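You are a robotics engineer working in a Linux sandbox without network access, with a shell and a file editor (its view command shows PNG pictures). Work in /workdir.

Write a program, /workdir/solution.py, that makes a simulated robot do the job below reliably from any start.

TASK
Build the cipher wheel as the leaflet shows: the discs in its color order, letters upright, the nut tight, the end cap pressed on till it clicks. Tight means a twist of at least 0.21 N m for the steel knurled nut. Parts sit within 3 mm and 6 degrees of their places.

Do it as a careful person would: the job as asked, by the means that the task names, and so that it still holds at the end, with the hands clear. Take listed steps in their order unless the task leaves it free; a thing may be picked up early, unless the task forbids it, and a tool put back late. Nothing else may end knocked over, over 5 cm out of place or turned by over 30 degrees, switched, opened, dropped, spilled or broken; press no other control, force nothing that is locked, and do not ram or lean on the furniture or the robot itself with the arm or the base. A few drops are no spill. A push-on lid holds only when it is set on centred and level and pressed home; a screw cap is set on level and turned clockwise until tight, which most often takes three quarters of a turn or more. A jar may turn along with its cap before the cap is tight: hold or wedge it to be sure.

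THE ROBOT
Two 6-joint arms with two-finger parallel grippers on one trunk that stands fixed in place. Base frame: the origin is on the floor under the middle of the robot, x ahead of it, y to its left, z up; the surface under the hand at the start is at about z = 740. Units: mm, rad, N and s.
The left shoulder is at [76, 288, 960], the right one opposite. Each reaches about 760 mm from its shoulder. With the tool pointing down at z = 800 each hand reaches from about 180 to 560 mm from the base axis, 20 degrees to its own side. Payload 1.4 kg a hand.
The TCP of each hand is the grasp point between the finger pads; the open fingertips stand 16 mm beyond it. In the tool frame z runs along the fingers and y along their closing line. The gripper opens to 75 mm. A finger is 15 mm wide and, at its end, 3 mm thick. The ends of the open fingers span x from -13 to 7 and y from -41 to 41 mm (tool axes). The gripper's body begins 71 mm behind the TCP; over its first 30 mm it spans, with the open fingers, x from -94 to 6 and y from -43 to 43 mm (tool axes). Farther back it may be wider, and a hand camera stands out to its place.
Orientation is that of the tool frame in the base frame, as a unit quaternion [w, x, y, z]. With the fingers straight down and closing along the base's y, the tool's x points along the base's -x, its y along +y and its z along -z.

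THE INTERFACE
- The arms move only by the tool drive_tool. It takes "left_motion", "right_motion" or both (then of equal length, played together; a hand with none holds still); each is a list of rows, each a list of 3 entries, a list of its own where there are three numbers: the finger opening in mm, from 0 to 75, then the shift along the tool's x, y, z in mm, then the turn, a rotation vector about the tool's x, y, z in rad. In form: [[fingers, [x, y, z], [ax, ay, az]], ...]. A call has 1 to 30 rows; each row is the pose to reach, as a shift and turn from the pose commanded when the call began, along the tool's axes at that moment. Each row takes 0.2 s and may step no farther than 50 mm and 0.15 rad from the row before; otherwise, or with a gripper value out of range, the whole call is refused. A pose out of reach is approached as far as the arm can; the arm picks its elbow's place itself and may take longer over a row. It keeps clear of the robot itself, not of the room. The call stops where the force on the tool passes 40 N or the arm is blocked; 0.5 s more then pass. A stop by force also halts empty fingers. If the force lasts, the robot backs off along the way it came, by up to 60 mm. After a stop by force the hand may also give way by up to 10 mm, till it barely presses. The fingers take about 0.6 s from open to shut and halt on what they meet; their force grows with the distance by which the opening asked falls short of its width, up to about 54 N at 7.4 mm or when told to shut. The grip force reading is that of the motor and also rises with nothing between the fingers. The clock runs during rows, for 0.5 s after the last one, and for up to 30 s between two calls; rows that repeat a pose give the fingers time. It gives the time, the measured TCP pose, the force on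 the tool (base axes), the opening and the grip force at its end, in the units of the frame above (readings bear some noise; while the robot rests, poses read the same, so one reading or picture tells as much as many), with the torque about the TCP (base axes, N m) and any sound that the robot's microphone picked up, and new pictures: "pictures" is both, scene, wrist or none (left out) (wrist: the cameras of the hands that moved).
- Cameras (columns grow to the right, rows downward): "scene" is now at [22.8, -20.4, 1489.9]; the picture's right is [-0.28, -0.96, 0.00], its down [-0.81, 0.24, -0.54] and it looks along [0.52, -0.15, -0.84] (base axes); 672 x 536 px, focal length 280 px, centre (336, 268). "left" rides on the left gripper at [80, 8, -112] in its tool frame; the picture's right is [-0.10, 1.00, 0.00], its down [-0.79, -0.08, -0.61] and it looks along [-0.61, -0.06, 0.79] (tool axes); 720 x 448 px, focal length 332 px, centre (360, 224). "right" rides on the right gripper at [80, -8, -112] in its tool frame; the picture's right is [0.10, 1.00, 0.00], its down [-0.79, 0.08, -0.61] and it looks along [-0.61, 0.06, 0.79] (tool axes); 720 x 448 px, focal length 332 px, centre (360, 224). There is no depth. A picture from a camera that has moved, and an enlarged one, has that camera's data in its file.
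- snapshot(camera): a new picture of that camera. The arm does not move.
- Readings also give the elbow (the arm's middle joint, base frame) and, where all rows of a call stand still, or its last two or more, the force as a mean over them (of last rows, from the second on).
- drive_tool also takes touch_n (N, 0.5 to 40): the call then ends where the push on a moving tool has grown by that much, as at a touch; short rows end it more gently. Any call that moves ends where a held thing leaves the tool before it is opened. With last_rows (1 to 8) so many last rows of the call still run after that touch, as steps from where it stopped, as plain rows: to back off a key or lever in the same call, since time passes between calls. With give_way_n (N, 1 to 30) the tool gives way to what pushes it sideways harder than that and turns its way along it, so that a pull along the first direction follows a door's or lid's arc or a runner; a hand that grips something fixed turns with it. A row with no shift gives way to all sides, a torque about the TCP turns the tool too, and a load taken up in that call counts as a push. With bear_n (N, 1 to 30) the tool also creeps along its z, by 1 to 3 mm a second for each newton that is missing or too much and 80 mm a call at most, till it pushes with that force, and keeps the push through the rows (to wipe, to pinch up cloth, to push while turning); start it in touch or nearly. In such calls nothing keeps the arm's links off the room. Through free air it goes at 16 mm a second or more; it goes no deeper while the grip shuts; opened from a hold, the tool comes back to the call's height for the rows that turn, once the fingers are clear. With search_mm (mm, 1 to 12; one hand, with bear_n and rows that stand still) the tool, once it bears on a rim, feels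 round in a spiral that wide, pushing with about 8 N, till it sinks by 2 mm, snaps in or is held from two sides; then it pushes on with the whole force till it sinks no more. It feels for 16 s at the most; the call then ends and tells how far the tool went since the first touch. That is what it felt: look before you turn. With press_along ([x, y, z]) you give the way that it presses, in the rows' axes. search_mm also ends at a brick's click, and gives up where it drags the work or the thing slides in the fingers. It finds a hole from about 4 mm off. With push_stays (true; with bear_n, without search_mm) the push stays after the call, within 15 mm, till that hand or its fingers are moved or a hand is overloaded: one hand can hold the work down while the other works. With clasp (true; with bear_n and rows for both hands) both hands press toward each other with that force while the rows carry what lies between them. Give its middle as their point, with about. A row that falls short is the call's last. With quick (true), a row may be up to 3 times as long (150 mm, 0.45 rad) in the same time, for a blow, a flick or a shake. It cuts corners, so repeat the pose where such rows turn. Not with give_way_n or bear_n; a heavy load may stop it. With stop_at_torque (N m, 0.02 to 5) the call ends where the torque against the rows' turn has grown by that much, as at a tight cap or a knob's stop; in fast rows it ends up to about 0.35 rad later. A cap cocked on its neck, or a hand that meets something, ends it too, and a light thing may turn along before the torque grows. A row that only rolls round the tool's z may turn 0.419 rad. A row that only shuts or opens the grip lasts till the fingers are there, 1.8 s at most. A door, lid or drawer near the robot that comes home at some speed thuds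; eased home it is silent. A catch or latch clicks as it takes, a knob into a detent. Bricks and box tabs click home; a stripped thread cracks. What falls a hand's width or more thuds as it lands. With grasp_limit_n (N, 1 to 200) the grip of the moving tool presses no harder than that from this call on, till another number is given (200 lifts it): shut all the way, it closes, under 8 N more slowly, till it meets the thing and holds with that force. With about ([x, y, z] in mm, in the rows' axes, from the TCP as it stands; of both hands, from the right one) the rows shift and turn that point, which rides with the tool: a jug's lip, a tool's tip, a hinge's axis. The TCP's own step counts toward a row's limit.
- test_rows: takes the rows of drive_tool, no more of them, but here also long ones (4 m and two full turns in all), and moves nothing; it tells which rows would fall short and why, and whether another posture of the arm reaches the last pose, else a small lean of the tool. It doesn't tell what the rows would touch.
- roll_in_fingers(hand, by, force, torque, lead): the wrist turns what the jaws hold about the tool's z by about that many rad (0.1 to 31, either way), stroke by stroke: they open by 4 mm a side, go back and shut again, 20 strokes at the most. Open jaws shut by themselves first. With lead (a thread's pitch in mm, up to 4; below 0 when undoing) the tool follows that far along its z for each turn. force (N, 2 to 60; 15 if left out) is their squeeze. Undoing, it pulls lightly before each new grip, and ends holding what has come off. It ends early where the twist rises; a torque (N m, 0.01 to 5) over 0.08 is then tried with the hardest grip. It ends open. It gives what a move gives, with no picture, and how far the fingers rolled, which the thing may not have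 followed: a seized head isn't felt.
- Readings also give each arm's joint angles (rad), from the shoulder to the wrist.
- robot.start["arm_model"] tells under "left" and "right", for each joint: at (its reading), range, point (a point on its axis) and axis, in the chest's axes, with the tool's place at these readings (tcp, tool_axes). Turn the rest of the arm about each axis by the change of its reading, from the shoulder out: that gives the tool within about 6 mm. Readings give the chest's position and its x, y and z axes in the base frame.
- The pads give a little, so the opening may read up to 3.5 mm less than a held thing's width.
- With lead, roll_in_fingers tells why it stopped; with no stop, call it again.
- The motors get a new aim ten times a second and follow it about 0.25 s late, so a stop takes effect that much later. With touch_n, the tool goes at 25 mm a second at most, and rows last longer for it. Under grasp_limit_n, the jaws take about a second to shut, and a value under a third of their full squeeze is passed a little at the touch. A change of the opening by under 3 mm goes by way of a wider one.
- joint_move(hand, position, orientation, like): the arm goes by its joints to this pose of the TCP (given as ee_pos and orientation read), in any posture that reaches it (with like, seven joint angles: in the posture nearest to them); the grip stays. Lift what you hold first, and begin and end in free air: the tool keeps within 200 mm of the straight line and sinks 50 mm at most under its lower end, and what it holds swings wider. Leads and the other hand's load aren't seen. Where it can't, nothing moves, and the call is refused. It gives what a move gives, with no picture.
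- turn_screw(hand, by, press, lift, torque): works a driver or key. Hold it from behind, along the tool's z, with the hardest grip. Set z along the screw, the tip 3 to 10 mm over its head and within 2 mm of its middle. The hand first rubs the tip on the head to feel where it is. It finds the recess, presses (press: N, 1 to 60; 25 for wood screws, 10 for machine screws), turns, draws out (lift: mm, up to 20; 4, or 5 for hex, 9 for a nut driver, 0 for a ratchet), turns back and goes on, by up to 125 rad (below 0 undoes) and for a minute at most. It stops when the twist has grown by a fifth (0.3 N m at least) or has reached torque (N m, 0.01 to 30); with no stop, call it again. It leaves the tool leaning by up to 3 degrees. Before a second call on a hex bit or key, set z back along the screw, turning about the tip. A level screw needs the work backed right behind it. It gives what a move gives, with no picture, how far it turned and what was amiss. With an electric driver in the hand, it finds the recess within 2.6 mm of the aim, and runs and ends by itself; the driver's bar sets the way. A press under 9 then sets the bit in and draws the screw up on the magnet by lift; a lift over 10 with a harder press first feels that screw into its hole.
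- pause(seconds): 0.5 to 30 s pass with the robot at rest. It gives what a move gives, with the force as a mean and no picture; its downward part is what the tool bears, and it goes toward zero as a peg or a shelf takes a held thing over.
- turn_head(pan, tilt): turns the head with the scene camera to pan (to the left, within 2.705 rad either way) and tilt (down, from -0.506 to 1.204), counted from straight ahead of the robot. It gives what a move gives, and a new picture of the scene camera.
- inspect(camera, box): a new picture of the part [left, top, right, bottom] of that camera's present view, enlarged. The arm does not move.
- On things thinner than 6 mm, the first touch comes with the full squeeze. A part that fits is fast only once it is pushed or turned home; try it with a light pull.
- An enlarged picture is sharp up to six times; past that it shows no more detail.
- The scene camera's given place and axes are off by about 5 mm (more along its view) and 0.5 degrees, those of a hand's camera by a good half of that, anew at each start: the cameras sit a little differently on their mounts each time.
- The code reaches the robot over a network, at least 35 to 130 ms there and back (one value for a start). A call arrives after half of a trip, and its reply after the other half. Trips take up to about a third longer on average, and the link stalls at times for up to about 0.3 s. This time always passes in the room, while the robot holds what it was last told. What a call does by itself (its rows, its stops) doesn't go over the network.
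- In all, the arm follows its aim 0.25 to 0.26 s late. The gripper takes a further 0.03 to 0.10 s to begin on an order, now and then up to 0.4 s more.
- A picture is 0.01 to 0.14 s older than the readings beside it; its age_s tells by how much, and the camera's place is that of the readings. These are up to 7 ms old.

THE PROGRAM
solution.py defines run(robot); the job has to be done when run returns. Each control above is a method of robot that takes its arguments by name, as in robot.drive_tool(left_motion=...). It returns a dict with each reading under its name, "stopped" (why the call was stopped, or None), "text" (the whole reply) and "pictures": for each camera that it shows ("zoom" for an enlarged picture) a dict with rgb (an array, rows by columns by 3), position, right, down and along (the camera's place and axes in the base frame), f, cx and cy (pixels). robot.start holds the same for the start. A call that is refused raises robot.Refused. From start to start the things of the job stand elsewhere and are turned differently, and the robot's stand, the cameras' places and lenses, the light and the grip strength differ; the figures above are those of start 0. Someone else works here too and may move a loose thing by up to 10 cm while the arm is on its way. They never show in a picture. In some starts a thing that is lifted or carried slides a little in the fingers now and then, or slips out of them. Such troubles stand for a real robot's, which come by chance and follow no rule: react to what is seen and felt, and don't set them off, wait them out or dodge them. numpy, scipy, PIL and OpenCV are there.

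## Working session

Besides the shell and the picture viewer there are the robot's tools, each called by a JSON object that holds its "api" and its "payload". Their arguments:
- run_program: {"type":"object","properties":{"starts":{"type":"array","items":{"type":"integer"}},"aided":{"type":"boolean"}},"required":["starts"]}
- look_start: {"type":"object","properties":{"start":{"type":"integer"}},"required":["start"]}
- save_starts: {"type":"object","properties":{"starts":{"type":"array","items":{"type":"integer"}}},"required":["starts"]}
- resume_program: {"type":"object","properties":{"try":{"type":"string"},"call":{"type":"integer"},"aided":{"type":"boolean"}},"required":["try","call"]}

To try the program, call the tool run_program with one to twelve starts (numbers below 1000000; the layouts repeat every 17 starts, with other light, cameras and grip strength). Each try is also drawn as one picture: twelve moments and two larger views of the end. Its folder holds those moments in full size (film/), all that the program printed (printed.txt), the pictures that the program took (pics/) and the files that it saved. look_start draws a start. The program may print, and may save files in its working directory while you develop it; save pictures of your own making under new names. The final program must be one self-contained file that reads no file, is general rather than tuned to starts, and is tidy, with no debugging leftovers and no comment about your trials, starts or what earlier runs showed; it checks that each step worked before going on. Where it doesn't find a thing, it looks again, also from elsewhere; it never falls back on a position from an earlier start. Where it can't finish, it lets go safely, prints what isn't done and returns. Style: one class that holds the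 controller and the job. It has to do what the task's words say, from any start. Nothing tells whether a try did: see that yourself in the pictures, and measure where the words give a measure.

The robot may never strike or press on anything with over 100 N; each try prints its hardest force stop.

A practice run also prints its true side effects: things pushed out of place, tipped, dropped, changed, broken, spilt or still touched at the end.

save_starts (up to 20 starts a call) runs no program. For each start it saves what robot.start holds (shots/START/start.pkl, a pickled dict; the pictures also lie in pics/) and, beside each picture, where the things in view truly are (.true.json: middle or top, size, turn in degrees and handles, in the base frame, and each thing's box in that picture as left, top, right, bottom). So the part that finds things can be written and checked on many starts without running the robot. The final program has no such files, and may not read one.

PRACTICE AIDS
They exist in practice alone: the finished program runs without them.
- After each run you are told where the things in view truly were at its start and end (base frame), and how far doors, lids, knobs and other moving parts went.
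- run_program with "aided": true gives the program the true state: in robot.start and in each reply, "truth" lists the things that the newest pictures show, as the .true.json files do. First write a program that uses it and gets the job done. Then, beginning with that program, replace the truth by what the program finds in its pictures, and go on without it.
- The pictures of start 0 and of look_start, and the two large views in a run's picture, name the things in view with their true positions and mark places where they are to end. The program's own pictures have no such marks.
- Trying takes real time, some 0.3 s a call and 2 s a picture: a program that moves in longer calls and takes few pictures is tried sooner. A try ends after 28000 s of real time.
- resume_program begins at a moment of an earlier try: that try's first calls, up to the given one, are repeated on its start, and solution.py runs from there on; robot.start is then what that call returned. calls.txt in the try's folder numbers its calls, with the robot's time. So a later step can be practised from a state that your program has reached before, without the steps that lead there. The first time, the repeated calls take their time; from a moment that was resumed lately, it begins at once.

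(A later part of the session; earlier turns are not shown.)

```bash
cd /workdir && sed -n 480,940p src/e_job.py
```

```text
                costs += 1.5 * (blocking[thing.name] | ~direct)
        fixed = self.clutter[self.clutter[:, 2] < TABLE + 20]
        room = cKDTree(fixed[:, :2]).query(sites[1:, :2])[0] - math.hypot(*PLATE.size)
        costs[1:] += 10 * shortfall(room, 20) + 100 * shortfall(depth_inside(self.table, sites[1:]), 90)
        best = costs.argmin()
        return frame(sites[best], axes=here.axes), [t for t in self.loose_things()[2:] if best and blocking[t.name][best]]

    # ---- handling

    def take(self, part, planner):
        """Grasps and lifts the part as the planner says, planning anew if it lies elsewhere. Returns the arm."""
        for _ in range(4):
            plan = planner()
            if plan is None:
                return None
            self.travel(plan.arm, raised(plan.take, part.rise), part.opening)
            self.sight(plan.arm, self.holder if part.slot else part, 18)
            change = self.grasp_pose(part, plan) - plan.take
            if np.linalg.norm(change[:3]) < 15 and abs(change[3]) < 0.2:
                self.grasp(plan.arm, part, plan)
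                return plan.arm
        raise RuntimeError(f"the {part.name} does not stay in its place")

    def grasp_pose(self, part, plan):
        place, yaw = self.place_of(part), plan.take[3]
        if self.is_directed(part, place):
            yaw += wrapped(yaw_of(place) - yaw, math.pi)
        return gripping_poses(part, place, [yaw], [plan.take[4]], plan.offset)[0]

    def check_grip(self, arm, part):
        if abs(self.gap(arm) - part.width) > 2.5:
            raise RuntimeError(f"the fingers have not closed on the {part.name}")

    def close_in(self, arm, part, plan):
        """Lowers the open fingers round the part and shuts them. For a low part they first feel for the table."""
        above = min(max(solid.high for solid in part.solids) - part.tip + 8, part.rise)
        self.move(arm, raised(self.grasp_pose(part, plan), above))
        low, landmark = part.tip < 10 and not part.adrift, self.holder if part.slot else part

        def height():
            return self.tip_height(arm) if low else (self.pose(arm) - self.grasp_pose(part, plan))[2]

        for force in (4, 8):
            touched = self.feel_down(arm, height() + 8 * low, force, look=True) and low
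            if height() > 6:
                self.glance(arm, landmark, 10)
            if height() < 6:
                break
        else:
            raise RuntimeError(f"the fingers do not get down beside the {part.name}")
        if touched:
            arm.shift = arm.shift - height() * UP
        self.glance(arm, landmark, 0.5 if touched else 3)
        goal = np.r_[raised(self.grasp_pose(part, plan), low)[:4], self.pose(arm)[4:]]
        self.move(arm, goal, then=0, grasp_limit_n=200)

    def grasp(self, arm, part, plan):
        """Grasps the part, lifts it and measures how it sits in the fingers."""
        self.close_in(arm, part, plan)
        part.last_place, part.last_slot = self.place_of(part), part.slot or part.last_slot
        if not part.adrift:
            part.trail = part.last_place.origin[None]
        part.place, part.slot, part.adrift = None, None, part is not self.foot
        self.update_models()
        self.check_grip(arm, part)
        grip = seen_from(self.tool(arm), part.last_place)
        squared = turned(np.cross(grip.axes[:, 2], unit(grip.axes[:, 2] * [1, 0, 1])))
        arm.held = part
        arm.grip = arm.grasp = frame(grip.origin * [1, 0, 1], axes=squared @ grip.axes)
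        self.move(arm, raised(self.pose(arm), 42 if part is self.foot else 28), speed=15, look=True)
        if part is not self.foot and lean_of(part.last_place) < 1:
            self.hand_view(arm, 1.6)
            arm.grasp = arm.grip

    def upright_tilt(self, arm):
        """The tool's tilt at which its load is upright."""
        x, _, z = -arm.grip.axes[:, 2]
        return math.atan2(x, z)

    def holds_well(self, arm):
        return -16 * DEGREE < self.upright_tilt(arm) < arm.held.tilt + 8 * DEGREE

    def airy_pose(self, arm, tilt):
        """A pose near by with that tilt, high above a free stretch of the table."""
        spots, obstacles = grid(np.arange(260, 560, 20), np.arange(-340, 440, 20), [TABLE + 160]), self.obstacles()
        poses = np.array([[*spot, bearing_of(arm, spot), tilt, 0] for spot in spots])
        room = np.minimum(cKDTree(obstacles[:, :2]).query(spots[:, :2])[0], depth_inside(self.table, spots))
        costs = holding_costs(arm, poses, 0, arm.held.width, obstacles) + 10 * shortfall(room, 110)
        return poses[np.argmin(costs + np.linalg.norm(spots - self.tool(arm).origin, axis=1) / 300)]

    def rehang(self, arm):
        """Measures in free air how the held post hangs. If it is askew, a light grip lets it swing down."""
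        for tilts in np.array([[50, -10], [58, -20], [65, -30]]) * DEGREE:
            if not self.holds_well(arm):
                self.travel(arm, self.airy_pose(arm, tilts[int(self.upright_tilt(arm) > 0)]), look=False)
                self.drive(arm, [(0, np.zeros(3), np.zeros(3))] * 6, grasp_limit_n=1)
                self.set_fingers(arm, 0, grasp_limit_n=200)
                swing = turned([0, 20 * DEGREE - self.upright_tilt(arm), 0])
                arm.grip = frame(PAD + swing @ (arm.grip.origin - PAD), axes=swing @ arm.grip.axes)
            self.travel(arm, self.airy_pose(arm, 25 * DEGREE))
            view, tool = self.plain_hand_view(arm)
            hide_hand(view, tool, self.gap(arm) / 2, front_only=True)
            arm.grasp = seen_from(tool, find_swung_post(view, tool, placed_in(tool, arm.grip)))
            self.hand_view(arm, 1.6)
            arm.grasp = arm.grip
            if self.holds_well(arm):
                return

    def carrying_pose(self, arm, target, yaw):
        """The tool pose near that yaw which has the held part upright at the target."""
        turn = yaw + math.pi / 2 - math.atan2(arm.grip.axes[1, 1], arm.grip.axes[1, 0])
        if is_angular(arm.held.solids):
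            turn += wrapped(yaw_of(target) - turn, math.pi)
        axes = turned(turn * UP) @ arm.grip.axes.T
        return pose_of(arm, frame(target.origin - axes @ arm.grip.origin, axes=axes))

    def plan_putting(self, arm, target, rise):
        """The best yaw of the tool for lowering the held part by rise to the target; None if it is out of reach."""
        now = self.pose(arm)[3]
        yaws = [now] if arm.held is self.foot else bearing_of(arm, target.origin) + TURNS
        poses = np.array([self.carrying_pose(arm, target, yaw) for yaw in yaws])
        costs = holding_costs(arm, poses, rise, arm.held.width + 12, self.obstacles()) + 0.1 * abs(poses[:, 3] - now)
        costs += np.minimum(viewing_costs(raised(poses, rise), target.origin), 20) + self.unrest(len(poses))
        if arm.held in self.posts:
            behind_discs = np.cos(poses[:, 3] - yaw_of(self.foot.place)) * np.sign(arm.held.x) > 0.6
            costs += 2 * behind_discs
        if costs.min() == np.inf:
            return None
        return SimpleNamespace(cost=costs.min(), yaw=poses[costs.argmin(), 3], target=target)

    def release(self, arm, rise):
        part, arm.held = arm.held, None
        self.set_fingers(arm, part.width + (7 if part in self.posts else 16))
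        self.move(arm, raised(self.pose(arm), rise), speed=25, look=True)

    def put_down(self, arm, targets):
        """Sets the held part down at the first of the targets that suits the arm."""
        part = arm.held
        plan = first_good(self.plan_putting(arm, target, 30) for target in targets)
        if plan is None:
            self.lay_down(arm)
            raise RuntimeError(f"the {part.name} could not be set down upright")
        target = plan.target
        self.travel(arm, raised(self.carrying_pose(arm, target, plan.yaw), 30), look=False)
        for force in (10, 14) if part is self.foot else (4, 8):
            self.feel_down(arm, self.held_place(arm).origin[2] - target.origin[2] + 14, force)
            if self.held_place(arm).origin[2] < target.origin[2] + 8:
                break
        part.adrift = False
        if part in self.posts:
            part.slot = part.last_slot
            self.update_models()
        else:
            self.set_place(part, self.held_place(arm), part.last_place)
        self.release(arm, 62 if part is self.foot else part.rise)
        self.sight(arm, self.holder if part.slot else part, 12)

    def lay_down(self, arm):
        """Lowers the load as it hangs until it touches the table, and lets go."""
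        self.travel(arm, self.airy_pose(arm, 0), look=False)
        self.feel_down(arm, 145, 8)
        self.release(arm, 62)

    def put_aside(self, arm, site):
        """Sets the held part down where it is handy for the foot's site; a post goes back into its holder."""
        part = arm.held
        if part in self.posts:
            self.put_down(arm, [self.slot_place(part.last_slot)])
        else:
            self.put_down(arm, self.free_places(part, arm, site))

    def relay(self, part, site):
        """Moves a part to a free place that is handy for the foot's site."""
        def planner():
            carrier = min(self.arms, key=lambda arm: radius_of(arm, part.place.origin))
            return first_good(self.plan_transfer(part, target, part.rise) for target in self.free_places(part, carrier, site))

        arm = self.take(part, planner)
        if arm is None:
            raise RuntimeError(f"the {part.name} is out of reach")
        self.put_aside(arm, site)

    def peek(self, arm, part, plan):
        """Takes the held part to the foot, but so far aside that the camera still sees the axle's tip."""
        above = raised(self.carrying_pose(arm, plan.target, plan.yaw), part.fall)
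        ahead, left = turned(above[3] * UP).T[:2]
        hidden = part.solids[0].size[0] + 9 - HOVER * math.tan(above[4] + CAMERA_SLANT)
        aside = np.outer([1, 0.5, 0], ahead) * max(hidden, 0) * (part not in self.posts)
        if part is self.bridge:
            aside = np.outer([25, -25, 0], left)
        poses = above + np.pad(aside, ((0, 0), (0, 3)))
        self.travel(arm, poses[np.minimum(reach_margin(arm, poses), 3).argmax()])
        self.sight(arm, self.foot, 14)

    def line_up(self, arm, part, yaw, offset):
        """Brings the held part, by eye, just above where it goes in, or beside that by the offset."""
        for look in range(7):
            if not self.holds_well(arm):
                raise RuntimeError(f"the {part.name} has turned in the fingers")
            target, here = self.seat_of(part, part.entry + 6), self.pose(arm)
            target.origin += offset
            step = self.carrying_pose(arm, target, yaw) - here
            if abs(step[3:] * [is_angular(part.solids), 1, 1]).max() < (1.5 + 0.5 * look) * DEGREE:
                step = np.r_[target.origin - self.held_place(arm).origin, 0, 0, 0]
                if -4 < step[2] < 2.5:
                    step[2] = 0
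                    if look and np.linalg.norm(step) < 0.7 + 0.15 * look:
                        return
            self.move(arm, here + step, speed=20, look=True)
            self.sight(arm, self.foot, 6, lean=0.3 * DEGREE)

    def lower_in(self, arm, part, slack):
        """Lowers the held part by feel, and tells whether it has gone in; it may hang lower than it seems by slack."""
        for force in (5, 9):
            height = self.held_place(arm).origin[2] - TABLE
            self.feel_down(arm, height - part.lowest + 6 * (part.lowest == part.seat), force)
            miss = self.held_place(arm).origin - self.seat_of(part, part.lowest).origin
            if miss[2] < max(4, slack + 2.5):
                return np.hypot(*miss[:2]) < 12
        return False

    def depth_error(self, arm, part):
        """How far off the part seems to be while it rests where it should have gone in.

        Its height is known then, and what the picture gets wrong in that, it gets wrong along the line of sight.
        """
        view = self.sight(arm, self.foot, 6, lean=0.3 * DEGREE)
        place = self.held_place(arm).origin
        ray, error = place - view.origin, place[2] - TABLE - part.entry
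        return ray * error / ray[2] * (-7 < error < 10)

    def insert(self, arm, part, plan):
        """Brings the held part to the foot and feels it in, trying round about if it does not go in at once."""
        self.peek(arm, part, plan)
        error, slack = np.zeros(3), 0
        for offset in OFFSETS:
            self.line_up(arm, part, plan.yaw, error * [1, 1, error[2] > 0] + offset)
            if self.lower_in(arm, part, slack):
                return
            error = self.depth_error(arm, part)
            slack = max(slack, error[2])
            sunk = TABLE + part.entry - self.held_place(arm).origin[2]
            self.move(arm, raised(self.pose(arm), 8 + max(sunk, 0)), speed=15)
        raise RuntimeError(f"the {part.name} does not go on")

    def press_cap(self, arm):
        for force in (14, 22, 30):
            if "snap" not in self.heard:
                self.feel_down(arm, force + 10, force)
        if "snap" not in self.heard:
            raise RuntimeError("the end cap does not click")

    # ---- the steps

    def get_ready(self):
        """Calibrates both hands and sets the foot where they reach it."""
        self.require(self.foot)
        self.empty_hands()
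        if not self.calibrated:
            self.calibrate()
        for thing in self.loose_things():
            self.require(thing)
        site, in_the_way = self.plan_site()
        for part in in_the_way:
            self.relay(part, site)
        if np.linalg.norm(site.origin - self.foot.place.origin) > 10:
            arm = self.take(self.foot, lambda: self.plan_transfer(self.foot, frame(site.origin, axes=self.foot.place.axes), 62))
            if arm is None:
                raise RuntimeError("the foot is out of reach")
            self.put_down(arm, [frame(site.origin, axes=self.foot.last_place.axes)])

    def fetch(self, part):
        """Returns the arm that holds the part, and its plan for setting it on the foot."""
        for _ in range(3):
            arm = self.arm_with(part)
            doubtful = arm is not None
            if not arm:
                self.empty_hands()
                self.require(self.holder if part.slot else part)
                if part in self.posts and not any(post in self.built for post in self.posts):
                    self.order_posts()
                arm = self.take(part, lambda: self.plan_assembly(part))
            if not arm:
                if part in self.posts:
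                    break
                self.relay(part, self.foot.place)
                continue
            if part in self.posts and (doubtful or not self.holds_well(arm)):
                self.rehang(arm)
            plan = self.holds_well(arm) and self.plan_putting(arm, self.seat_of(part, part.lowest), part.fall)
            if plan:
                return arm, plan
            self.empty_hands()
        raise RuntimeError(f"no hand brings the {part.name} to the foot")

    def has_landed_well(self, part):
        """Looks whether a part that has left the fingers above its seat has gone on."""
        if not part.adrift or self.arm_with(part) or part is self.cap and "snap" not in self.heard:
            return False
        passed = np.linalg.norm((part.trail - self.seat_of(part, 0).origin)[:, :2], axis=1).min() < 30
        return passed and self.confirm_seated(part)

    def add(self, part):
        self.require(self.foot)
        if self.has_landed_well(part):
            return
        (arm, plan), self.heard = self.fetch(part), ""
        self.insert(arm, part, plan)
        if part is self.cap:
            self.press_cap(arm)
        self.release(arm, max(40, part.fall - 6))
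        if not self.confirm_seated(part, arm):
            raise RuntimeError(f"the {part.name} is not seen in its place")

    def order_posts(self):
        """The first post is the nearer one in the holder and goes into the farther hole."""
        arm = min(self.arms, key=lambda arm: radius_of(arm, self.holder.place.origin))
        first, second = self.posts
        if first.slot and second.slot:
            if radius_of(arm, self.place_of(first).origin) > radius_of(arm, self.place_of(second).origin):
                first.slot, second.slot = second.slot, first.slot
        if radius_of(arm, self.seat_of(first, 0).origin) < radius_of(arm, self.seat_of(second, 0).origin):
            first.x, second.x = second.x, first.x

    def stroke_poses(self, yaws, tilts):
        return holding_poses(self.foot.place.origin + (NUT_SEAT + 5) * UP, yaws, tilts, PAD * UP)

    def plan_strokes(self):
        """The arm, tilt and range of yaws that turn the nut fastest."""
        best = SimpleNamespace(time=np.inf)
        obstacles = self.obstacles(self.foot)
        for arm in self.arms:
            yaws = bearing_of(arm, self.foot.place.origin) + spread(100, 5) * DEGREE
            for tilt in STROKE_TILTS:
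                poses = self.stroke_poses(yaws, [tilt])
                runs, count = ndimage.label((reach_margin(arm, poses) > 5) & (clearance(poses, obstacles, self.nut.opening) > 8))
                for run in range(1, count + 1):
                    span = yaws[runs == run]
                    time = 3.5 / (np.ptp(span) + 1e-3) + (2.8 if tilt else 1.0) + tilt + 0.1 * arm.parked
                    if time < best.time and np.ptp(span) > 0.5:
                        best = SimpleNamespace(time=time, arm=arm, tilt=tilt, first=span[-1], last=span[0])
        if best.time == np.inf:
            raise RuntimeError("no hand can turn the nut")
        return best

    def turn_about_axle(self, plan, angle, opening, **options):
        axis = self.tool(plan.arm).axes.T @ UP if plan.tilt else -UP
        angles = np.linspace(0, angle, math.ceil(abs(angle) / (0.14 if plan.tilt else 0.26)) + 1)
        rows = [(opening, np.zeros(3), axis * turn) for turn in angles]
        return self.drive(plan.arm, rows, about=(PAD * UP).tolist(), **options)

    def open_round_nut(self, plan, yaw):
        """Opens the fingers, turns them back to the yaw and centres them on the nut."""
        self.turn_about_axle(plan, yaw - self.pose(plan.arm)[3], self.nut.opening, look=True)
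        self.sight(plan.arm, self.foot, 6)
        self.move(plan.arm, self.stroke_poses([yaw], [plan.tilt])[0])

    def tighten(self):
        """Runs the nut down in strokes with a light grip, then twists it tight with a hard one."""
        self.require(self.foot)
        plan = self.plan_strokes()
        arm = plan.arm
        poses = self.stroke_poses(np.linspace(plan.last, plan.first, 9), STROKE_TILTS)
        entry = poses[holding_costs(arm, poses, 30, self.nut.opening, self.obstacles(self.foot)).argmin()]
        self.travel(arm, raised(entry, 30), self.nut.opening)
        self.sight(arm, self.foot, 14)
        self.move(arm, self.stroke_poses([entry[3]], [entry[4]])[0], speed=15)
        self.move(arm, self.stroke_poses([entry[3]], [plan.tilt])[0], speed=25)
        for _ in range(round(9 * 2 * math.pi / (plan.first - plan.last))):
            self.open_round_nut(plan, plan.first)
            stopped = self.turn_about_axle(plan, plan.last - plan.first, 0, grasp_limit_n=12, stop_at_torque=0.12)
            self.check_grip(arm, self.nut)
            descent = NUT_LEAD * (plan.first - self.pose(arm)[3]) / (2 * math.pi)
            self.nut_height = max(NUT_SEAT, self.nut_height - descent)
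            self.update_models()
            if (stopped or self.nut_height == NUT_SEAT) and self.twist_tight(plan):
                break
        else:
            raise RuntimeError("the nut does not get tight")
        self.set_fingers(arm, self.nut.opening)
        self.move(arm, self.stroke_poses([self.pose(arm)[3]], [entry[4]])[0], speed=25)
        self.move(arm, raised(self.pose(arm), 30), speed=25, look=True)
        view = self.sight(arm, self.foot, 8)
        shown = max(np.arange(NUT_SEAT, THREAD_TOP + 1), key=lambda z: showing(view, moved([NUT], z), self.foot.place))
        if min(shown, self.nut_height) > NUT_SEAT + 2.5:
            raise RuntimeError("the nut sticks above the bridge")
        self.nut_height = NUT_SEAT
        self.update_models()

    def twist_tight(self, plan):
        """Twists the nut in small steps, leaning on it so that the foot stays put. Tells whether it is tight."""
        arm, twists = plan.arm, []
        self.open_round_nut(plan, min(plan.first, plan.last + 2.2))
        self.set_fingers(arm, 0, grasp_limit_n=200)
        self.check_grip(arm, self.nut)
        self.move(arm, raised(self.pose(arm), -10), speed=10)
        while self.pose(arm)[3] > plan.last + 0.05 and len(twists) < 30:
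            axis = self.tool(arm).axes.T @ UP
            self.drive(arm, [(0, np.zeros(3), -0.08 * axis)] * 3, about=(PAD * UP).tolist())
            twists.append(self.state[arm.name + "_moment"][2])
            if len(twists) >= 3 and np.median(twists[-3:]) > NUT_TWIST + WRIST_FRICTION + 0.08:
                tight = True
                break
        else:
            tight = False
        self.move(arm, raised(self.pose(arm), 10), speed=10)
        return tight

    def back_off(self):
        """Opens the empty hands a little and lifts the hands clear of what they were working on."""
        for arm in self.arms:
            if arm.held is self.foot:
                self.put_down(arm, [self.foot.last_place])
            elif not arm.parked:
                if not arm.held:
                    self.set_fingers(arm, min(75, max(arm.opening, self.gap(arm) + 8)))
                self.move(arm, raised(self.pose(arm), 25), speed=15)

    def empty_hands(self):
        for arm in self.arms:
            if arm.held and self.foot.place and self.holder.place:
                self.put_aside(arm, self.foot.place)
            elif arm.held:
                self.lay_down(arm)

    def withdraw(self):
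        self.empty_hands()
        for arm in self.arms:
            self.park(arm)

    def attempt(self, title, action, tries):
        """Tries the action, with a fresh look at the table after each setback, and tells whether it is done."""
        for self.setbacks in range(tries):
            try:
                if not self.surveyed:
                    if self.table is not None:
                        self.back_off()
                    self.survey()
                    self.surveyed = True
                action()
                return True
            except (RuntimeError, self.robot.Refused) as trouble:
                print(f"Trying to {title}: {trouble}.")
                self.surveyed = False
        return False

    def build(self):
        steps = [("set the foot within reach", self.get_ready)]
        steps += [(f"put on the {part.name}", partial(self.add, part))
                  for part in (*self.discs, *self.posts, self.bridge, self.nut)]
        steps += [("tighten the nut", self.tighten), ("press on the end cap", partial(self.add, self.cap))]
        while steps and self.attempt(*steps[0], TRIES):
            steps.pop(0)
        self.attempt("take the hands away", self.withdraw, 2)
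        print("Not done: " + "; ".join(title for title, _ in steps) + "." if steps else "The cipher wheel is built.")


def run(robot):
    CipherWheelBuilder(robot).build()
```

```bash
cd /workdir && cat tools/mock.py | head -120; cat mk.sh
```

```text
"""Kinematic dry run of the planner on the true layouts."""
exec(open('/workdir/tools/dbg.py').read())
np.set_printoptions(precision=0)
def layout(i):
    out=[];on=False
    for l in open('/workdir/view/layouts.txt'):
        if l.startswith('=='): on=int(l.split()[1])==i;continue
        if on:
            name=l[:l.index('[')].strip();p=l.replace('[','|').replace(']','|').split('|')
            out.append((name,np.array(eval(p[1])),np.array(eval(p[3])),float(p[4].split()[0])))
    return out
class Rob:
    Refused=KeyError
    def __init__(s,i):
        s.start=pickle.load(open(f'/workdir/shots/{i}/start.pkl','rb'));s.s={k:v for k,v in s.start.items() if k!='pictures'};s.s['pictures']={};s.t=0;s.worst=(99,99);s.width=0;s.calls=0;s.pics=0
    def drive_tool(s,pictures,about=(0,0,0),**kw):
        h='left' if 'left_motion' in kw else 'right';rows=kw[h+'_motion'];assert len(rows)<=30
        p=np.array(s.s[h+'_ee_pos']);R=qm(s.s[h+'_orientation']);arm=[a for a in s.b.arms if a.name==h][0]
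        last=(p,R);P=[]
        for g,d,w in rows:
            R2=R@turned(w);p2=p+R@(np.array(d)+about)-R2@about
            roll=abs(np.array(w)[:2]).max()<1e-9
            assert np.linalg.norm(p2-last[0])<=50 and Rotation.from_matrix(last[1].T@R2).magnitude()<=(.419 if roll else .15),(p2-last[0],w)
            last=(p2,R2);P.append(pose_of(arm,frame(p2+arm.shift,axes=arm.lean@R2)))
        P=np.array(P);m=reach_margin(arm,P).min()
        c=clearance(P,s.b.obstacles(),arm.held.width if arm.held else max(g,arm.opening),arm.held.solids if arm.held else (),arm.grip).min() if s.routing else 99
        if m<0 or c<(8 if 'post' not in s.step else 3):
            O=s.b.obstacles();args=(arm.held.width if arm.held else max(g,arm.opening),arm.held.solids if arm.held else (),arm.grip)
            k=clearance(P,O,*args).argmin();O=O[np.linalg.norm(O-P[k,:3],axis=1)<260];o=O[np.argmin([clearance(P[k:k+1],q[None],*args)[0] for q in O])]
            s.notes.append('%s m%.0f c%.0f row %d/%d at %s obs %s'%(s.step,m,c,k,len(P),P[k]*[1,1,1,57,57,57],o))
        q=Rotation.from_matrix(R2).as_quat();s.t+=len(rows)*.2+.5;s.calls+=1;s.pics+=pictures!='none'
        s.s=dict(s.s);s.s.update({h+'_ee_pos':list(p2),h+'_orientation':[q[3],*q[:3]],h+'_finger_gap':max(g,s.width if g==0 else 0),'stopped':None,'heard':'snap','left_moment':[0,0,.4],'right_moment':[0,0,.4]})
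        if 'stop_at_torque' in kw and s.b.nut_height<114.2: s.s['stopped']='torque'
        return s.s
class B(CipherWheelBuilder):
    def survey(s):
        for a in s.arms: s.park(a)
        s.table=np.array([[-1,0,min(t[1][0] for t in s.L)-35.]]);C=[]
        posts=[t for t in s.L if t[0]=='brass post']
        d=posts[0][1]-posts[1][1];s.holder.place=frame([*((posts[0][1]+posts[1][1])/2)[:2],TABLE],math.atan2(d[1],d[0]))
        for name,c,size,yaw in s.L:
            th=[t for t in s.loose_things() if t is not s.holder and {'nut':'knurled'}.get(t.name,t.name.replace(' disc',' cipher')) in name]
            pl=frame([c[0],c[1],TABLE],yaw*DEGREE)
            if th: th[0].place=pl
            elif 'post' not in name and 'leaflet' not in name: C.append(to_world(pl,surface_points([Solid(0,size[2],(size[0]/2,size[1]/2),None)])))
        blue=s.discs[0].place.origin
        C.append(np.array([[blue[0]+95+sg*96*(1-z/265),y,TABLE+z] for y in np.arange(-500,-80,12)+min(blue[1],-150) for z in range(0,265,12) for sg in(-1,1)],float))
        s.clutter=np.vstack(C)
    def sight(s,*a,**k): return SimpleNamespace()
    def measure_errors(s,arm):
        s.travel(arm,s.viewpoint(arm,s.foot.place.origin),75);return np.eye(3),np.zeros(3)
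    def go_round(s,*a):
        s.robot.routing=True;super().go_round(*a);s.robot.routing=False
    def grasp(s,arm,part,pl): s.robot.width=part.width;super().grasp(arm,part,pl)
    def feel_down(s,arm,depth,force,look=False):
        if arm.held:
            o=s.held_place(arm).origin;floor=arm.held.seat if s.foot.place and np.linalg.norm((o-s.foot.place.origin)[:2])<45 else 0
            room=o[2]-TABLE-floor
        else: room=s.tip_height(arm)
        super().feel_down(arm,min(depth,room),force,look);return room<depth
    def add(s,part): s.robot.step=part.name;super().add(part)
    def take(s,part,pl):
        last=[]
        def p2(): last.append(pl());return last[-1]
        a=super().take(part,p2);r=last[-1]
        if r: s.out.append('%s:%s%d/%.0f'%(part.name[:3],r.arm.name[0].upper(),round(r.take[4]/DEGREE),r.cost))
        return a
    def hand_view(s,*a): return None
    def glance(s,*a): pass
    def plan_site(s):
        r=super().plan_site();s.out.append('site %s->%s'%(s.foot.place.origin[:2],r[0].origin[:2]));return r
    def plan_strokes(s):
        s.robot.step='turn';r=super().plan_strokes();s.out.append('turn %s%d %d'%(r.arm.name[0],round(r.tilt/DEGREE),np.degrees(r.first-r.last)));return r
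def showing(*a): return 1
def shown_colour(*a): return 1
for i in map(int,sys.argv[1:]):
    r=Rob(i);b=B(r);r.b=b;b.L=layout(i);b.out=[];r.notes=[];r.step='ready';r.routing=False;t=time.time()
    b.build()
    print(i,'sim %.0f calls %d pics %d cpu %.0f'%(r.t,r.calls,r.pics,time.time()-t),' '.join(b.out),r.notes,flush=True)
#!/bin/bash
# mk.sh dev [built] | final
cd /workdir
if [ "$1" = final ]; then cat src/[a-y]_*.py > solution.py; else cat src/[a-z]_*.py > solution.py; echo "BUILT = ${2:-0}" >> solution.py; fi
python3 -m py_compile solution.py && wc -l solution.py
```

```bash
cd /workdir && ./mk.sh dev && timeout 500 python3 tools/mock.py 0 4 12 2>&1 | cut -c1-600
```

```text
1889 solution.py
The cipher wheel is built.
0 sim 386 calls 202 pics 96 cpu 34 site [ 563. -113.]->[420. -30.] red:R0/1 foo:R20/3 blu:R10/0 yel:L20/2 red:R10/1 whi:R15/1 pur:L20/4 ora:R10/3 tea:L15/4 fir:R5/2 sec:R5/2 bri:R0/3 nut:R-10/7 turn r0 200 end:R10/2 []
The cipher wheel is built.
4 sim 326 calls 177 pics 88 cpu 25 site [403. 101.]->[403. 101.] blu:L0/2 yel:L5/0 red:L5/0 whi:L10/1 pur:L0/2 ora:L5/2 tea:L-5/4 fir:L25/6 sec:L20/3 bri:L5/9 nut:L0/0 turn l0 200 end:L0/1 []
The cipher wheel is built.
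12 sim 391 calls 235 pics 107 cpu 30 site [414.  14.]->[414.  14.] blu:L10/1 yel:L10/1 red:L-10/8 whi:L-25/32 whi:L10/1 pur:L10/2 ora:L10/3 tea:L10/3 fir:R15/3 sec:R0/2 bri:L10/4 nut:L-5/4 turn l0 75 end:L-5/3 []
```

```bash
cd /workdir && cat src/b_vision.py
```

```text
# ---------------------------------------------------------------- geometry

def turned(vector):
    return Rotation.from_rotvec(vector).as_matrix()


def unit(vectors):
    return vectors / np.maximum(np.linalg.norm(vectors, axis=-1, keepdims=True), 1e-9)


def wrapped(angle, period=2 * math.pi):
    return (angle + period / 2) % period - period / 2


def grid(*axes):
    return np.stack(np.meshgrid(*axes, indexing="ij"), -1).reshape(-1, len(axes)).astype(float)


def spread(half, step):
    return np.arange(-(half // step), half // step + 1) * float(step)


def frame(origin, yaw=0.0, axes=None):
    return SimpleNamespace(origin=np.array(origin, float), axes=turned(yaw * UP) if axes is None else axes)


def to_world(place, points):
    return place.origin + np.asarray(points, float) @ place.axes.T


def to_local(place, points):
    return (np.asarray(points, float) - place.origin) @ place.axes


def placed_in(place, inner):
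    """The place of something that is given in another place's axes."""
    return frame(to_world(place, inner.origin), axes=place.axes @ inner.axes)


def seen_from(place, other):
    return frame(to_local(place, other.origin), axes=place.axes.T @ other.axes)


def yaw_of(place):
    return math.atan2(-place.axes[0, 1], place.axes[1, 1])


def lean_of(place):
    return math.acos(min(place.axes[2, 2], 1.0))


def moved(solids, height, x=0.0):
    return [s._replace(low=s.low + height, high=s.high + height, x=s.x + x) for s in solids]


def box_distance(*excess):
    """Signed distance from a box, given how far the points lie outside it along each axis."""
    outside = np.sqrt(sum(np.maximum(e, 0) ** 2 for e in excess))
    return outside + np.minimum(np.maximum.reduce(excess), 0)


def solid_distance(solid, points):
    x, y, z = points[..., 0] - solid.x, points[..., 1], points[..., 2]
    height = np.maximum(solid.low - z, z - solid.high)
    if len(solid.size) == 2:
        return box_distance(abs(x) - solid.size[0], abs(y) - solid.size[1], height)
    bevel = np.where(z > (solid.low + solid.high) / 2, solid.bevel[1], solid.bevel[0])
    return box_distance(np.hypot(x, y) - solid.size[0] + bevel, height + bevel) - bevel


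def circle(x, z, radius, angles=np.linspace(0, 2 * math.pi, 49)):
    return np.stack(np.broadcast_arrays(x + radius * np.cos(angles), radius * np.sin(angles), z), -1)


def outline(solid, z):
    if len(solid.size) == 1:
        return [circle(solid.x, z, solid.size[0])]
    a, b = solid.size
    corners = np.array([[a, b, z], [-a, b, z], [-a, -b, z], [a, -b, z], [a, b, z]]) + [solid.x, 0, 0]
    return [corners[i:i + 2] for i in range(4)]


def along(lines, spacing):
    """Evenly spaced points on the lines, and the lines' directions there."""
    points, tangents = [], []
    for line in lines:
        run = np.r_[0, np.cumsum(np.linalg.norm(np.diff(line, axis=0), axis=1))]
        count = max(2 if len(line) == 2 else 7, round(run[-1] / spacing))
        at = (np.arange(count) + 0.5) * run[-1] / count
        before, after = (np.stack([np.interp(at + d, run, c) for c in line.T], -1) for d in (-0.2, 0.2))
        points.append((before + after) / 2)
        tangents.append(unit(after - before))
    return np.vstack(points), np.vstack(tangents)


def edge_lines(solid, eye):
    """The lines on which a solid shows edges to the eye; with no eye, those of its top face."""
    holes = [circle(solid.x + x, solid.high, radius) for x, radius in solid.holes]
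    if eye is None:
        return outline(solid, solid.high - solid.bevel[1]) + holes
    if len(solid.size) == 2:
        top, bottom = outline(solid, solid.high), outline(solid, solid.low)
        return top + bottom + holes + [np.array([a[0], b[0]]) for a, b in zip(top, bottom)]
    radius, (lower, upper) = solid.size[0], solid.bevel
    towards, distance = math.atan2(eye[1], eye[0] - solid.x), math.hypot(eye[1], eye[0] - solid.x)
    half = math.acos(min(radius / max(distance, 1e-3), 0.99))
    near, far = towards + np.linspace(-half, half, 25), towards + np.linspace(half, 2 * math.pi - half, 25)
    lines = [circle(solid.x, np.array([solid.low + lower, solid.high - upper]), radius, a) for a in near[[0, -1]]]
    for angles, z, bevel in ((near, solid.low + lower, lower), (far, solid.high - upper, upper)):
        slope = np.arctan2(radius - distance * np.cos(angles - towards), eye[2] - z)
        lines.append(circle(solid.x, z + bevel * np.sin(slope), radius - bevel + bevel * np.cos(slope), angles))
    if upper < radius / 2:
        lines.append(circle(solid.x, solid.high - upper, radius, near))
    seams = np.linspace(solid.low, solid.high, len(solid.bands) + 1)[1:-1]
    return lines + holes + [circle(solid.x, z, radius, near) for z in seams]


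def unhidden(points, eye, solids):
    rays = np.float32(points[:, None] + unit(eye - points)[:, None] * np.r_[1:12:1.5, 12:150:4][:, None])
    return np.all([solid_distance(solid, rays).min(1) > -0.25 for solid in solids], axis=0)


def face_points(solid):
    """Points of a solid that show its colour."""
    if len(solid.size) == 2:
        return grid(np.linspace(-0.85, 0.85, 6) * solid.size[0] + solid.x,
                    np.array([-0.6, 0.6]) * solid.size[1], [solid.high])
    if solid.holes:
        return circle(solid.x, solid.high, 0.62 * solid.size[0], np.arange(10) * math.pi / 5)
    return grid([solid.x], [0], np.linspace(0.7 * solid.low + 0.3 * solid.high, solid.high - 3, 6))


def surface_points(solids, spacing=7.0):
    points = []
    for solid in solids:
        ring = along(outline(solid, 0), min(spacing, solid.size[0]))[0]
        points += [ring + z * UP for z in np.arange(solid.high, solid.low, -spacing)]
        points.append((ring + [solid.x, 0, 0])[::2] / 2 + solid.high * UP)
    return np.vstack(points)


# ---------------------------------------------------------------- pictures

def make_view(picture):
    """A picture with its camera, its colours and the direction of its edges.

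    clear marks the pixels that can be used; screens lists (solids, place) of things that may hide others.
    """
    left, _, right = np.linalg.svd(np.array([picture["right"], picture["down"], picture["along"]], float).T)
    rgb = np.asarray(picture["rgb"], np.float32) / 255
    lab = cv2.GaussianBlur(cv2.cvtColor(rgb, cv2.COLOR_RGB2Lab), (0, 0), 0.7)
    gx, gy = cv2.Sobel(lab, cv2.CV_32F, 1, 0) / 8, cv2.Sobel(lab, cv2.CV_32F, 0, 1) / 8
    xx, yy, xy = (gx * gx).sum(2), (gy * gy).sum(2), (gx * gy).sum(2)
    contrast = np.sqrt(xx + yy) + 1e-3
    grain = np.dstack([xx - yy, 2 * xy]) / (contrast * (contrast + 2.5))[..., None]
    return SimpleNamespace(
        origin=np.array(picture["position"], float), axes=left @ right, focal=picture["f"],
        centre=np.array([picture["cx"], picture["cy"]]) - 0.5, rgb=rgb, lab=lab, contrast=contrast,
        hsv=cv2.cvtColor(cv2.GaussianBlur(rgb, (0, 0), 1.0), cv2.COLOR_RGB2HSV), grain=grain,
        clear=np.pad(np.ones(np.subtract(contrast.shape, 4), np.uint8), 2), screens=[])


def project(view, points, shifts=None):
    """The pixels of the points; with shifts, one row of them for each shift."""
    local = to_local(view, points)
    if shifts is not None:
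        local = (shifts @ view.axes).astype(np.float32)[:, None] + local.astype(np.float32)
    return view.centre.astype(local.dtype) + local[..., :2] * (view.focal / np.maximum(local[..., 2:], 1.0))


def on_level(view, pixels, z):
    rays = np.c_[(np.asarray(pixels, float) - view.centre) / view.focal, np.ones(len(pixels))] @ view.axes.T
    return view.origin + rays * (z - view.origin[2]) / np.minimum(rays[:, 2:], -0.05)


def pixels_at(image, pixels):
    """The image's values at the nearest pixels, and zero outside it."""
    shape, count = pixels.shape[:-1], pixels.size // 2
    rows = np.resize(pixels.astype(np.float32, copy=False), (count // 1024 + 1, 1024, 2))
    values = cv2.remap(image, rows, None, cv2.INTER_NEAREST)
    return values.reshape(-1, *image.shape[2:])[:count].reshape(shape + image.shape[2:])


def paint_hull(image, view, points, value, margin=0):
    hull = cv2.convexHull(np.clip(project(view, points), -5000, 5000).astype(np.int32))
    cv2.fillConvexPoly(image, hull, value)
    if margin:
        cv2.polylines(image, [hull], True, value, 2 * margin)


def colour_match(hsv, colour):
    """How well the pixels fit the colour, from 0 to 1. Glare pales a colour and turns warm hues toward yellow."""
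    hue, tolerance, least, most, darkest, brightest = COLOURS[colour]
    hues, saturations, values = np.moveaxis(hsv, -1, 0)
    glare = np.clip((values - 0.94) / 0.04, 0, 1)
    hues, paled = hues - glare * np.interp(hues, [10, 40, 62, 70], [0, 10, 10, 0]), 1 - 0.6 * glare
    excess = np.maximum.reduce([
        (abs(wrapped(hues - hue, 360)) - tolerance) / 5,
        (least * paled - saturations) / 0.1, (saturations - most * (1 if least else paled)) / 0.1,
        (darkest - values) / 0.05, (values - brightest) / 0.1])
    return np.clip(1 - excess, 0, 1)


def edge_match(view, grain, points, tangents, shifts=np.zeros((1, 3))):
    """For each shift, how well the points lie on edges that run along their tangents, from -1 to 1."""
    pixels = project(view, points, shifts)
    du, dv = np.moveaxis(project(view, points + tangents, shifts) - pixels, -1, 0)
    found = pixels_at(grain, pixels)
    return ((found[..., 0] * (dv * dv - du * du) - found[..., 1] * 2 * du * dv) / (du * du + dv * dv + 1e-9)).mean(1)


def past_stand(eyes, points):
    """How far in front of the robot's stand the lines of sight pass."""
    share = np.clip((STAND_TOP - points[..., 2]) / np.maximum(eyes[..., 2] - points[..., 2], 1), 0, 1)
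    return points[..., 0] + share * (eyes[..., 0] - points[..., 0]) - STAND_FRONT


def in_sight(view, points):
    seen = (pixels_at(view.clear, project(view, points)) > 0) & (past_stand(view.origin, points) > 3)
    for solids, place in view.screens:
        seen &= unhidden(to_local(place, points), to_local(place, view.origin), solids)
    return seen


def visible_edges(view, solids, place, pixel_spacing):
    """Points and tangents of the edges in view, and the share of them that lies in the clear picture."""
    eye = to_local(place, view.origin)
    spacing = pixel_spacing * np.linalg.norm(eye - solids[0].high * UP) / view.focal
    points, tangents = along([line for solid in solids for line in edge_lines(solid, eye)], spacing)
    facing = unhidden(points, eye, solids)
    keep = facing & in_sight(view, to_world(place, points))
    return points[keep], tangents[keep], keep.sum() / max(facing.sum(), 1)


def shown_colour(view, solid, place):
    """How well the solid shows its colour; below zero for a disc that plainly shows another disc's."""
    points = to_world(place, face_points(solid))
    hsv = pixels_at(view.hsv, project(view, points[in_sight(view, points)]))
    if not len(hsv):
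        return 0.0
    rivals = DISC_ORDER if solid.size == DISC.size else [solid.colour]
    scores = {colour: colour_match(hsv, colour).mean() for colour in rivals}
    return max(3 * scores[solid.colour] - 2 * max(scores.values()), -0.5)


def scan(view, solids, origins, yaws, count, apart, axes=np.eye(3), blur=2.0, top_only=False, least_colour=0.0):
    """The places, among all origins and yaws, at which the solids match the picture best."""
    if not len(origins):
        return []
    grain = cv2.GaussianBlur(view.grain, (0, 0), blur) * view.clear[..., None]
    shade = (colour_match(view.hsv, solids[0].colour) * view.clear).astype(np.float32)
    scores = np.zeros((len(yaws), len(origins)))
    for score, yaw in zip(scores, yaws):
        place = frame(origins.mean(0), axes=axes @ turned(yaw * UP))
        if top_only:
            points, tangents = along(edge_lines(solids[0], None), sum(solids[0].size) / 6)
        else:
            points, tangents, _ = visible_edges(view, solids, place, 4)
            keep = slice(None, None, len(points) // 300 + 1)
            points, tangents = points[keep], tangents[keep]
        if not len(points):
            continue
        colour = pixels_at(shade, project(view, face_points(solids[0]) @ place.axes.T, origins)).mean(1)
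        likely = colour >= least_colour
        if likely.any():
            score[likely] = 0.3 * colour[likely] + edge_match(
                view, grain, points @ place.axes.T, tangents @ place.axes.T, origins[likely])
    places, best = [], scores.max(0)
    while len(places) < count and best.max() > 0:
        k = best.argmax()
        places.append(frame(origins[k], axes=axes @ turned(yaws[scores[:, k].argmax()] * UP)))
        best[np.linalg.norm(origins - origins[k], axis=1) < apart] = 0
    return places


def nearest_edges(view, pixels, normals, width):
    """The offset along each normal to the likeliest edge, and how far that edge can be trusted."""
    steps = np.arange(-math.ceil(2.5 * width) - 2, math.ceil(2.5 * width) + 2.1, 0.5)
    at = (pixels[:, None] + normals[:, None] * steps[:, None]).astype(np.float32)
    values = cv2.remap(view.lab, at[..., 0], at[..., 1], cv2.INTER_LINEAR, borderMode=cv2.BORDER_REPLICATE)
    slope, steps = np.linalg.norm(values[:, 4:] - values[:, :-4], axis=2), steps[2:-2]
    before, here, after = slope[:, :-2], slope[:, 1:-1], slope[:, 2:]
    trust = here ** 2 / (here ** 2 + 36) * (here >= before) * (here > after) * pixels_at(view.clear, at[:, 3:-3])
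    best = np.argmax(trust * here ** 0.3 * np.exp(-(steps[1:-1] / (2 * width)) ** 2), axis=1)
    before, here, after, trust = (a[np.arange(len(best)), best] for a in (before, here, after, trust))
    return steps[1:-1][best] + 0.25 * (before - after) / np.minimum(before - 2 * here + after, -1e-6), trust


def fit_edges(view, edges, guess, doubt, start, widths, pivot=None, doubt_axes=np.eye(3)):
    """Moves a model from start until its edges lie on the picture's.

    doubt holds how far the guess may be off: three shifts, and three turns about the pivot, along
    doubt_axes. The result carries its share of matched edges as quality.
    """
    doubt = np.array(doubt, float)
    pivot = np.zeros(3) if pivot is None else to_local(guess, pivot)
    place = frame(start.origin, axes=start.axes)
    place.quality = 0.0
    for width in widths if len(edges[0]) >= 8 else ():
        points, tangents, centre = to_world(place, edges[0]), edges[1] @ place.axes.T, to_world(place, pivot)
        pixels, depth = project(view, points), to_local(view, points)[:, 2:]
        normals = unit(project(view, points + 0.1 * tangents) - pixels)[:, ::-1] * [1, -1]
        offsets, trust = nearest_edges(view, pixels, normals, width)
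        pull = np.c_[normals * view.focal, -(normals * (pixels - view.centre)).sum(1)] / depth @ view.axes.T
        jacobian = np.c_[pull @ doubt_axes, np.cross(points - centre, pull) @ doubt_axes] * doubt
        so_far = np.r_[(centre - to_world(guess, pivot)) @ doubt_axes,
                       Rotation.from_matrix(place.axes @ guess.axes.T).as_rotvec() @ doubt_axes] / doubt
        step = np.zeros(6)
        for scale in (1.5, 1, 0.7, 0.5, 0.5, 0.5):
            weights = trust / (1 + ((offsets - jacobian @ step) / (scale * width)) ** 2) ** 2 / width ** 2
            information = jacobian.T @ (jacobian * weights[:, None]) + np.eye(6)
            step = np.linalg.solve(information, jacobian.T @ (weights * offsets) - so_far)
        place.axes = turned(doubt_axes @ (step * doubt)[3:]) @ place.axes
        place.origin = centre + doubt_axes @ (step * doubt)[:3] - place.axes @ pivot
        place.quality = float(np.mean(trust * (abs(offsets - jacobian @ step) < 1)))
    return place


def fit_solids(view, solids, guess, doubt, start, **options):
    """Fits the solids coarsely, then finely. The result tells how well its edges fit, and with colours, as match."""
    place = start
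    for widths in ((3, 2, 1.4), (1.4, 1, 1)):
        points, tangents, share = visible_edges(view, solids, place, 3)
        place = fit_edges(view, (points, tangents), guess, doubt, place, widths, **options)
    place.edges = place.match = 0.0
    if place.quality:
        place.edges = edge_match(view, view.grain, to_world(place, points), tangents @ place.axes.T)[0]
        colours = np.mean([shown_colour(view, solid, place) for solid in solids if solid.colour])
        place.match = place.edges * (0.4 + 0.6 * colours) * min(1, 0.3 + 1.2 * share)
    return place
```

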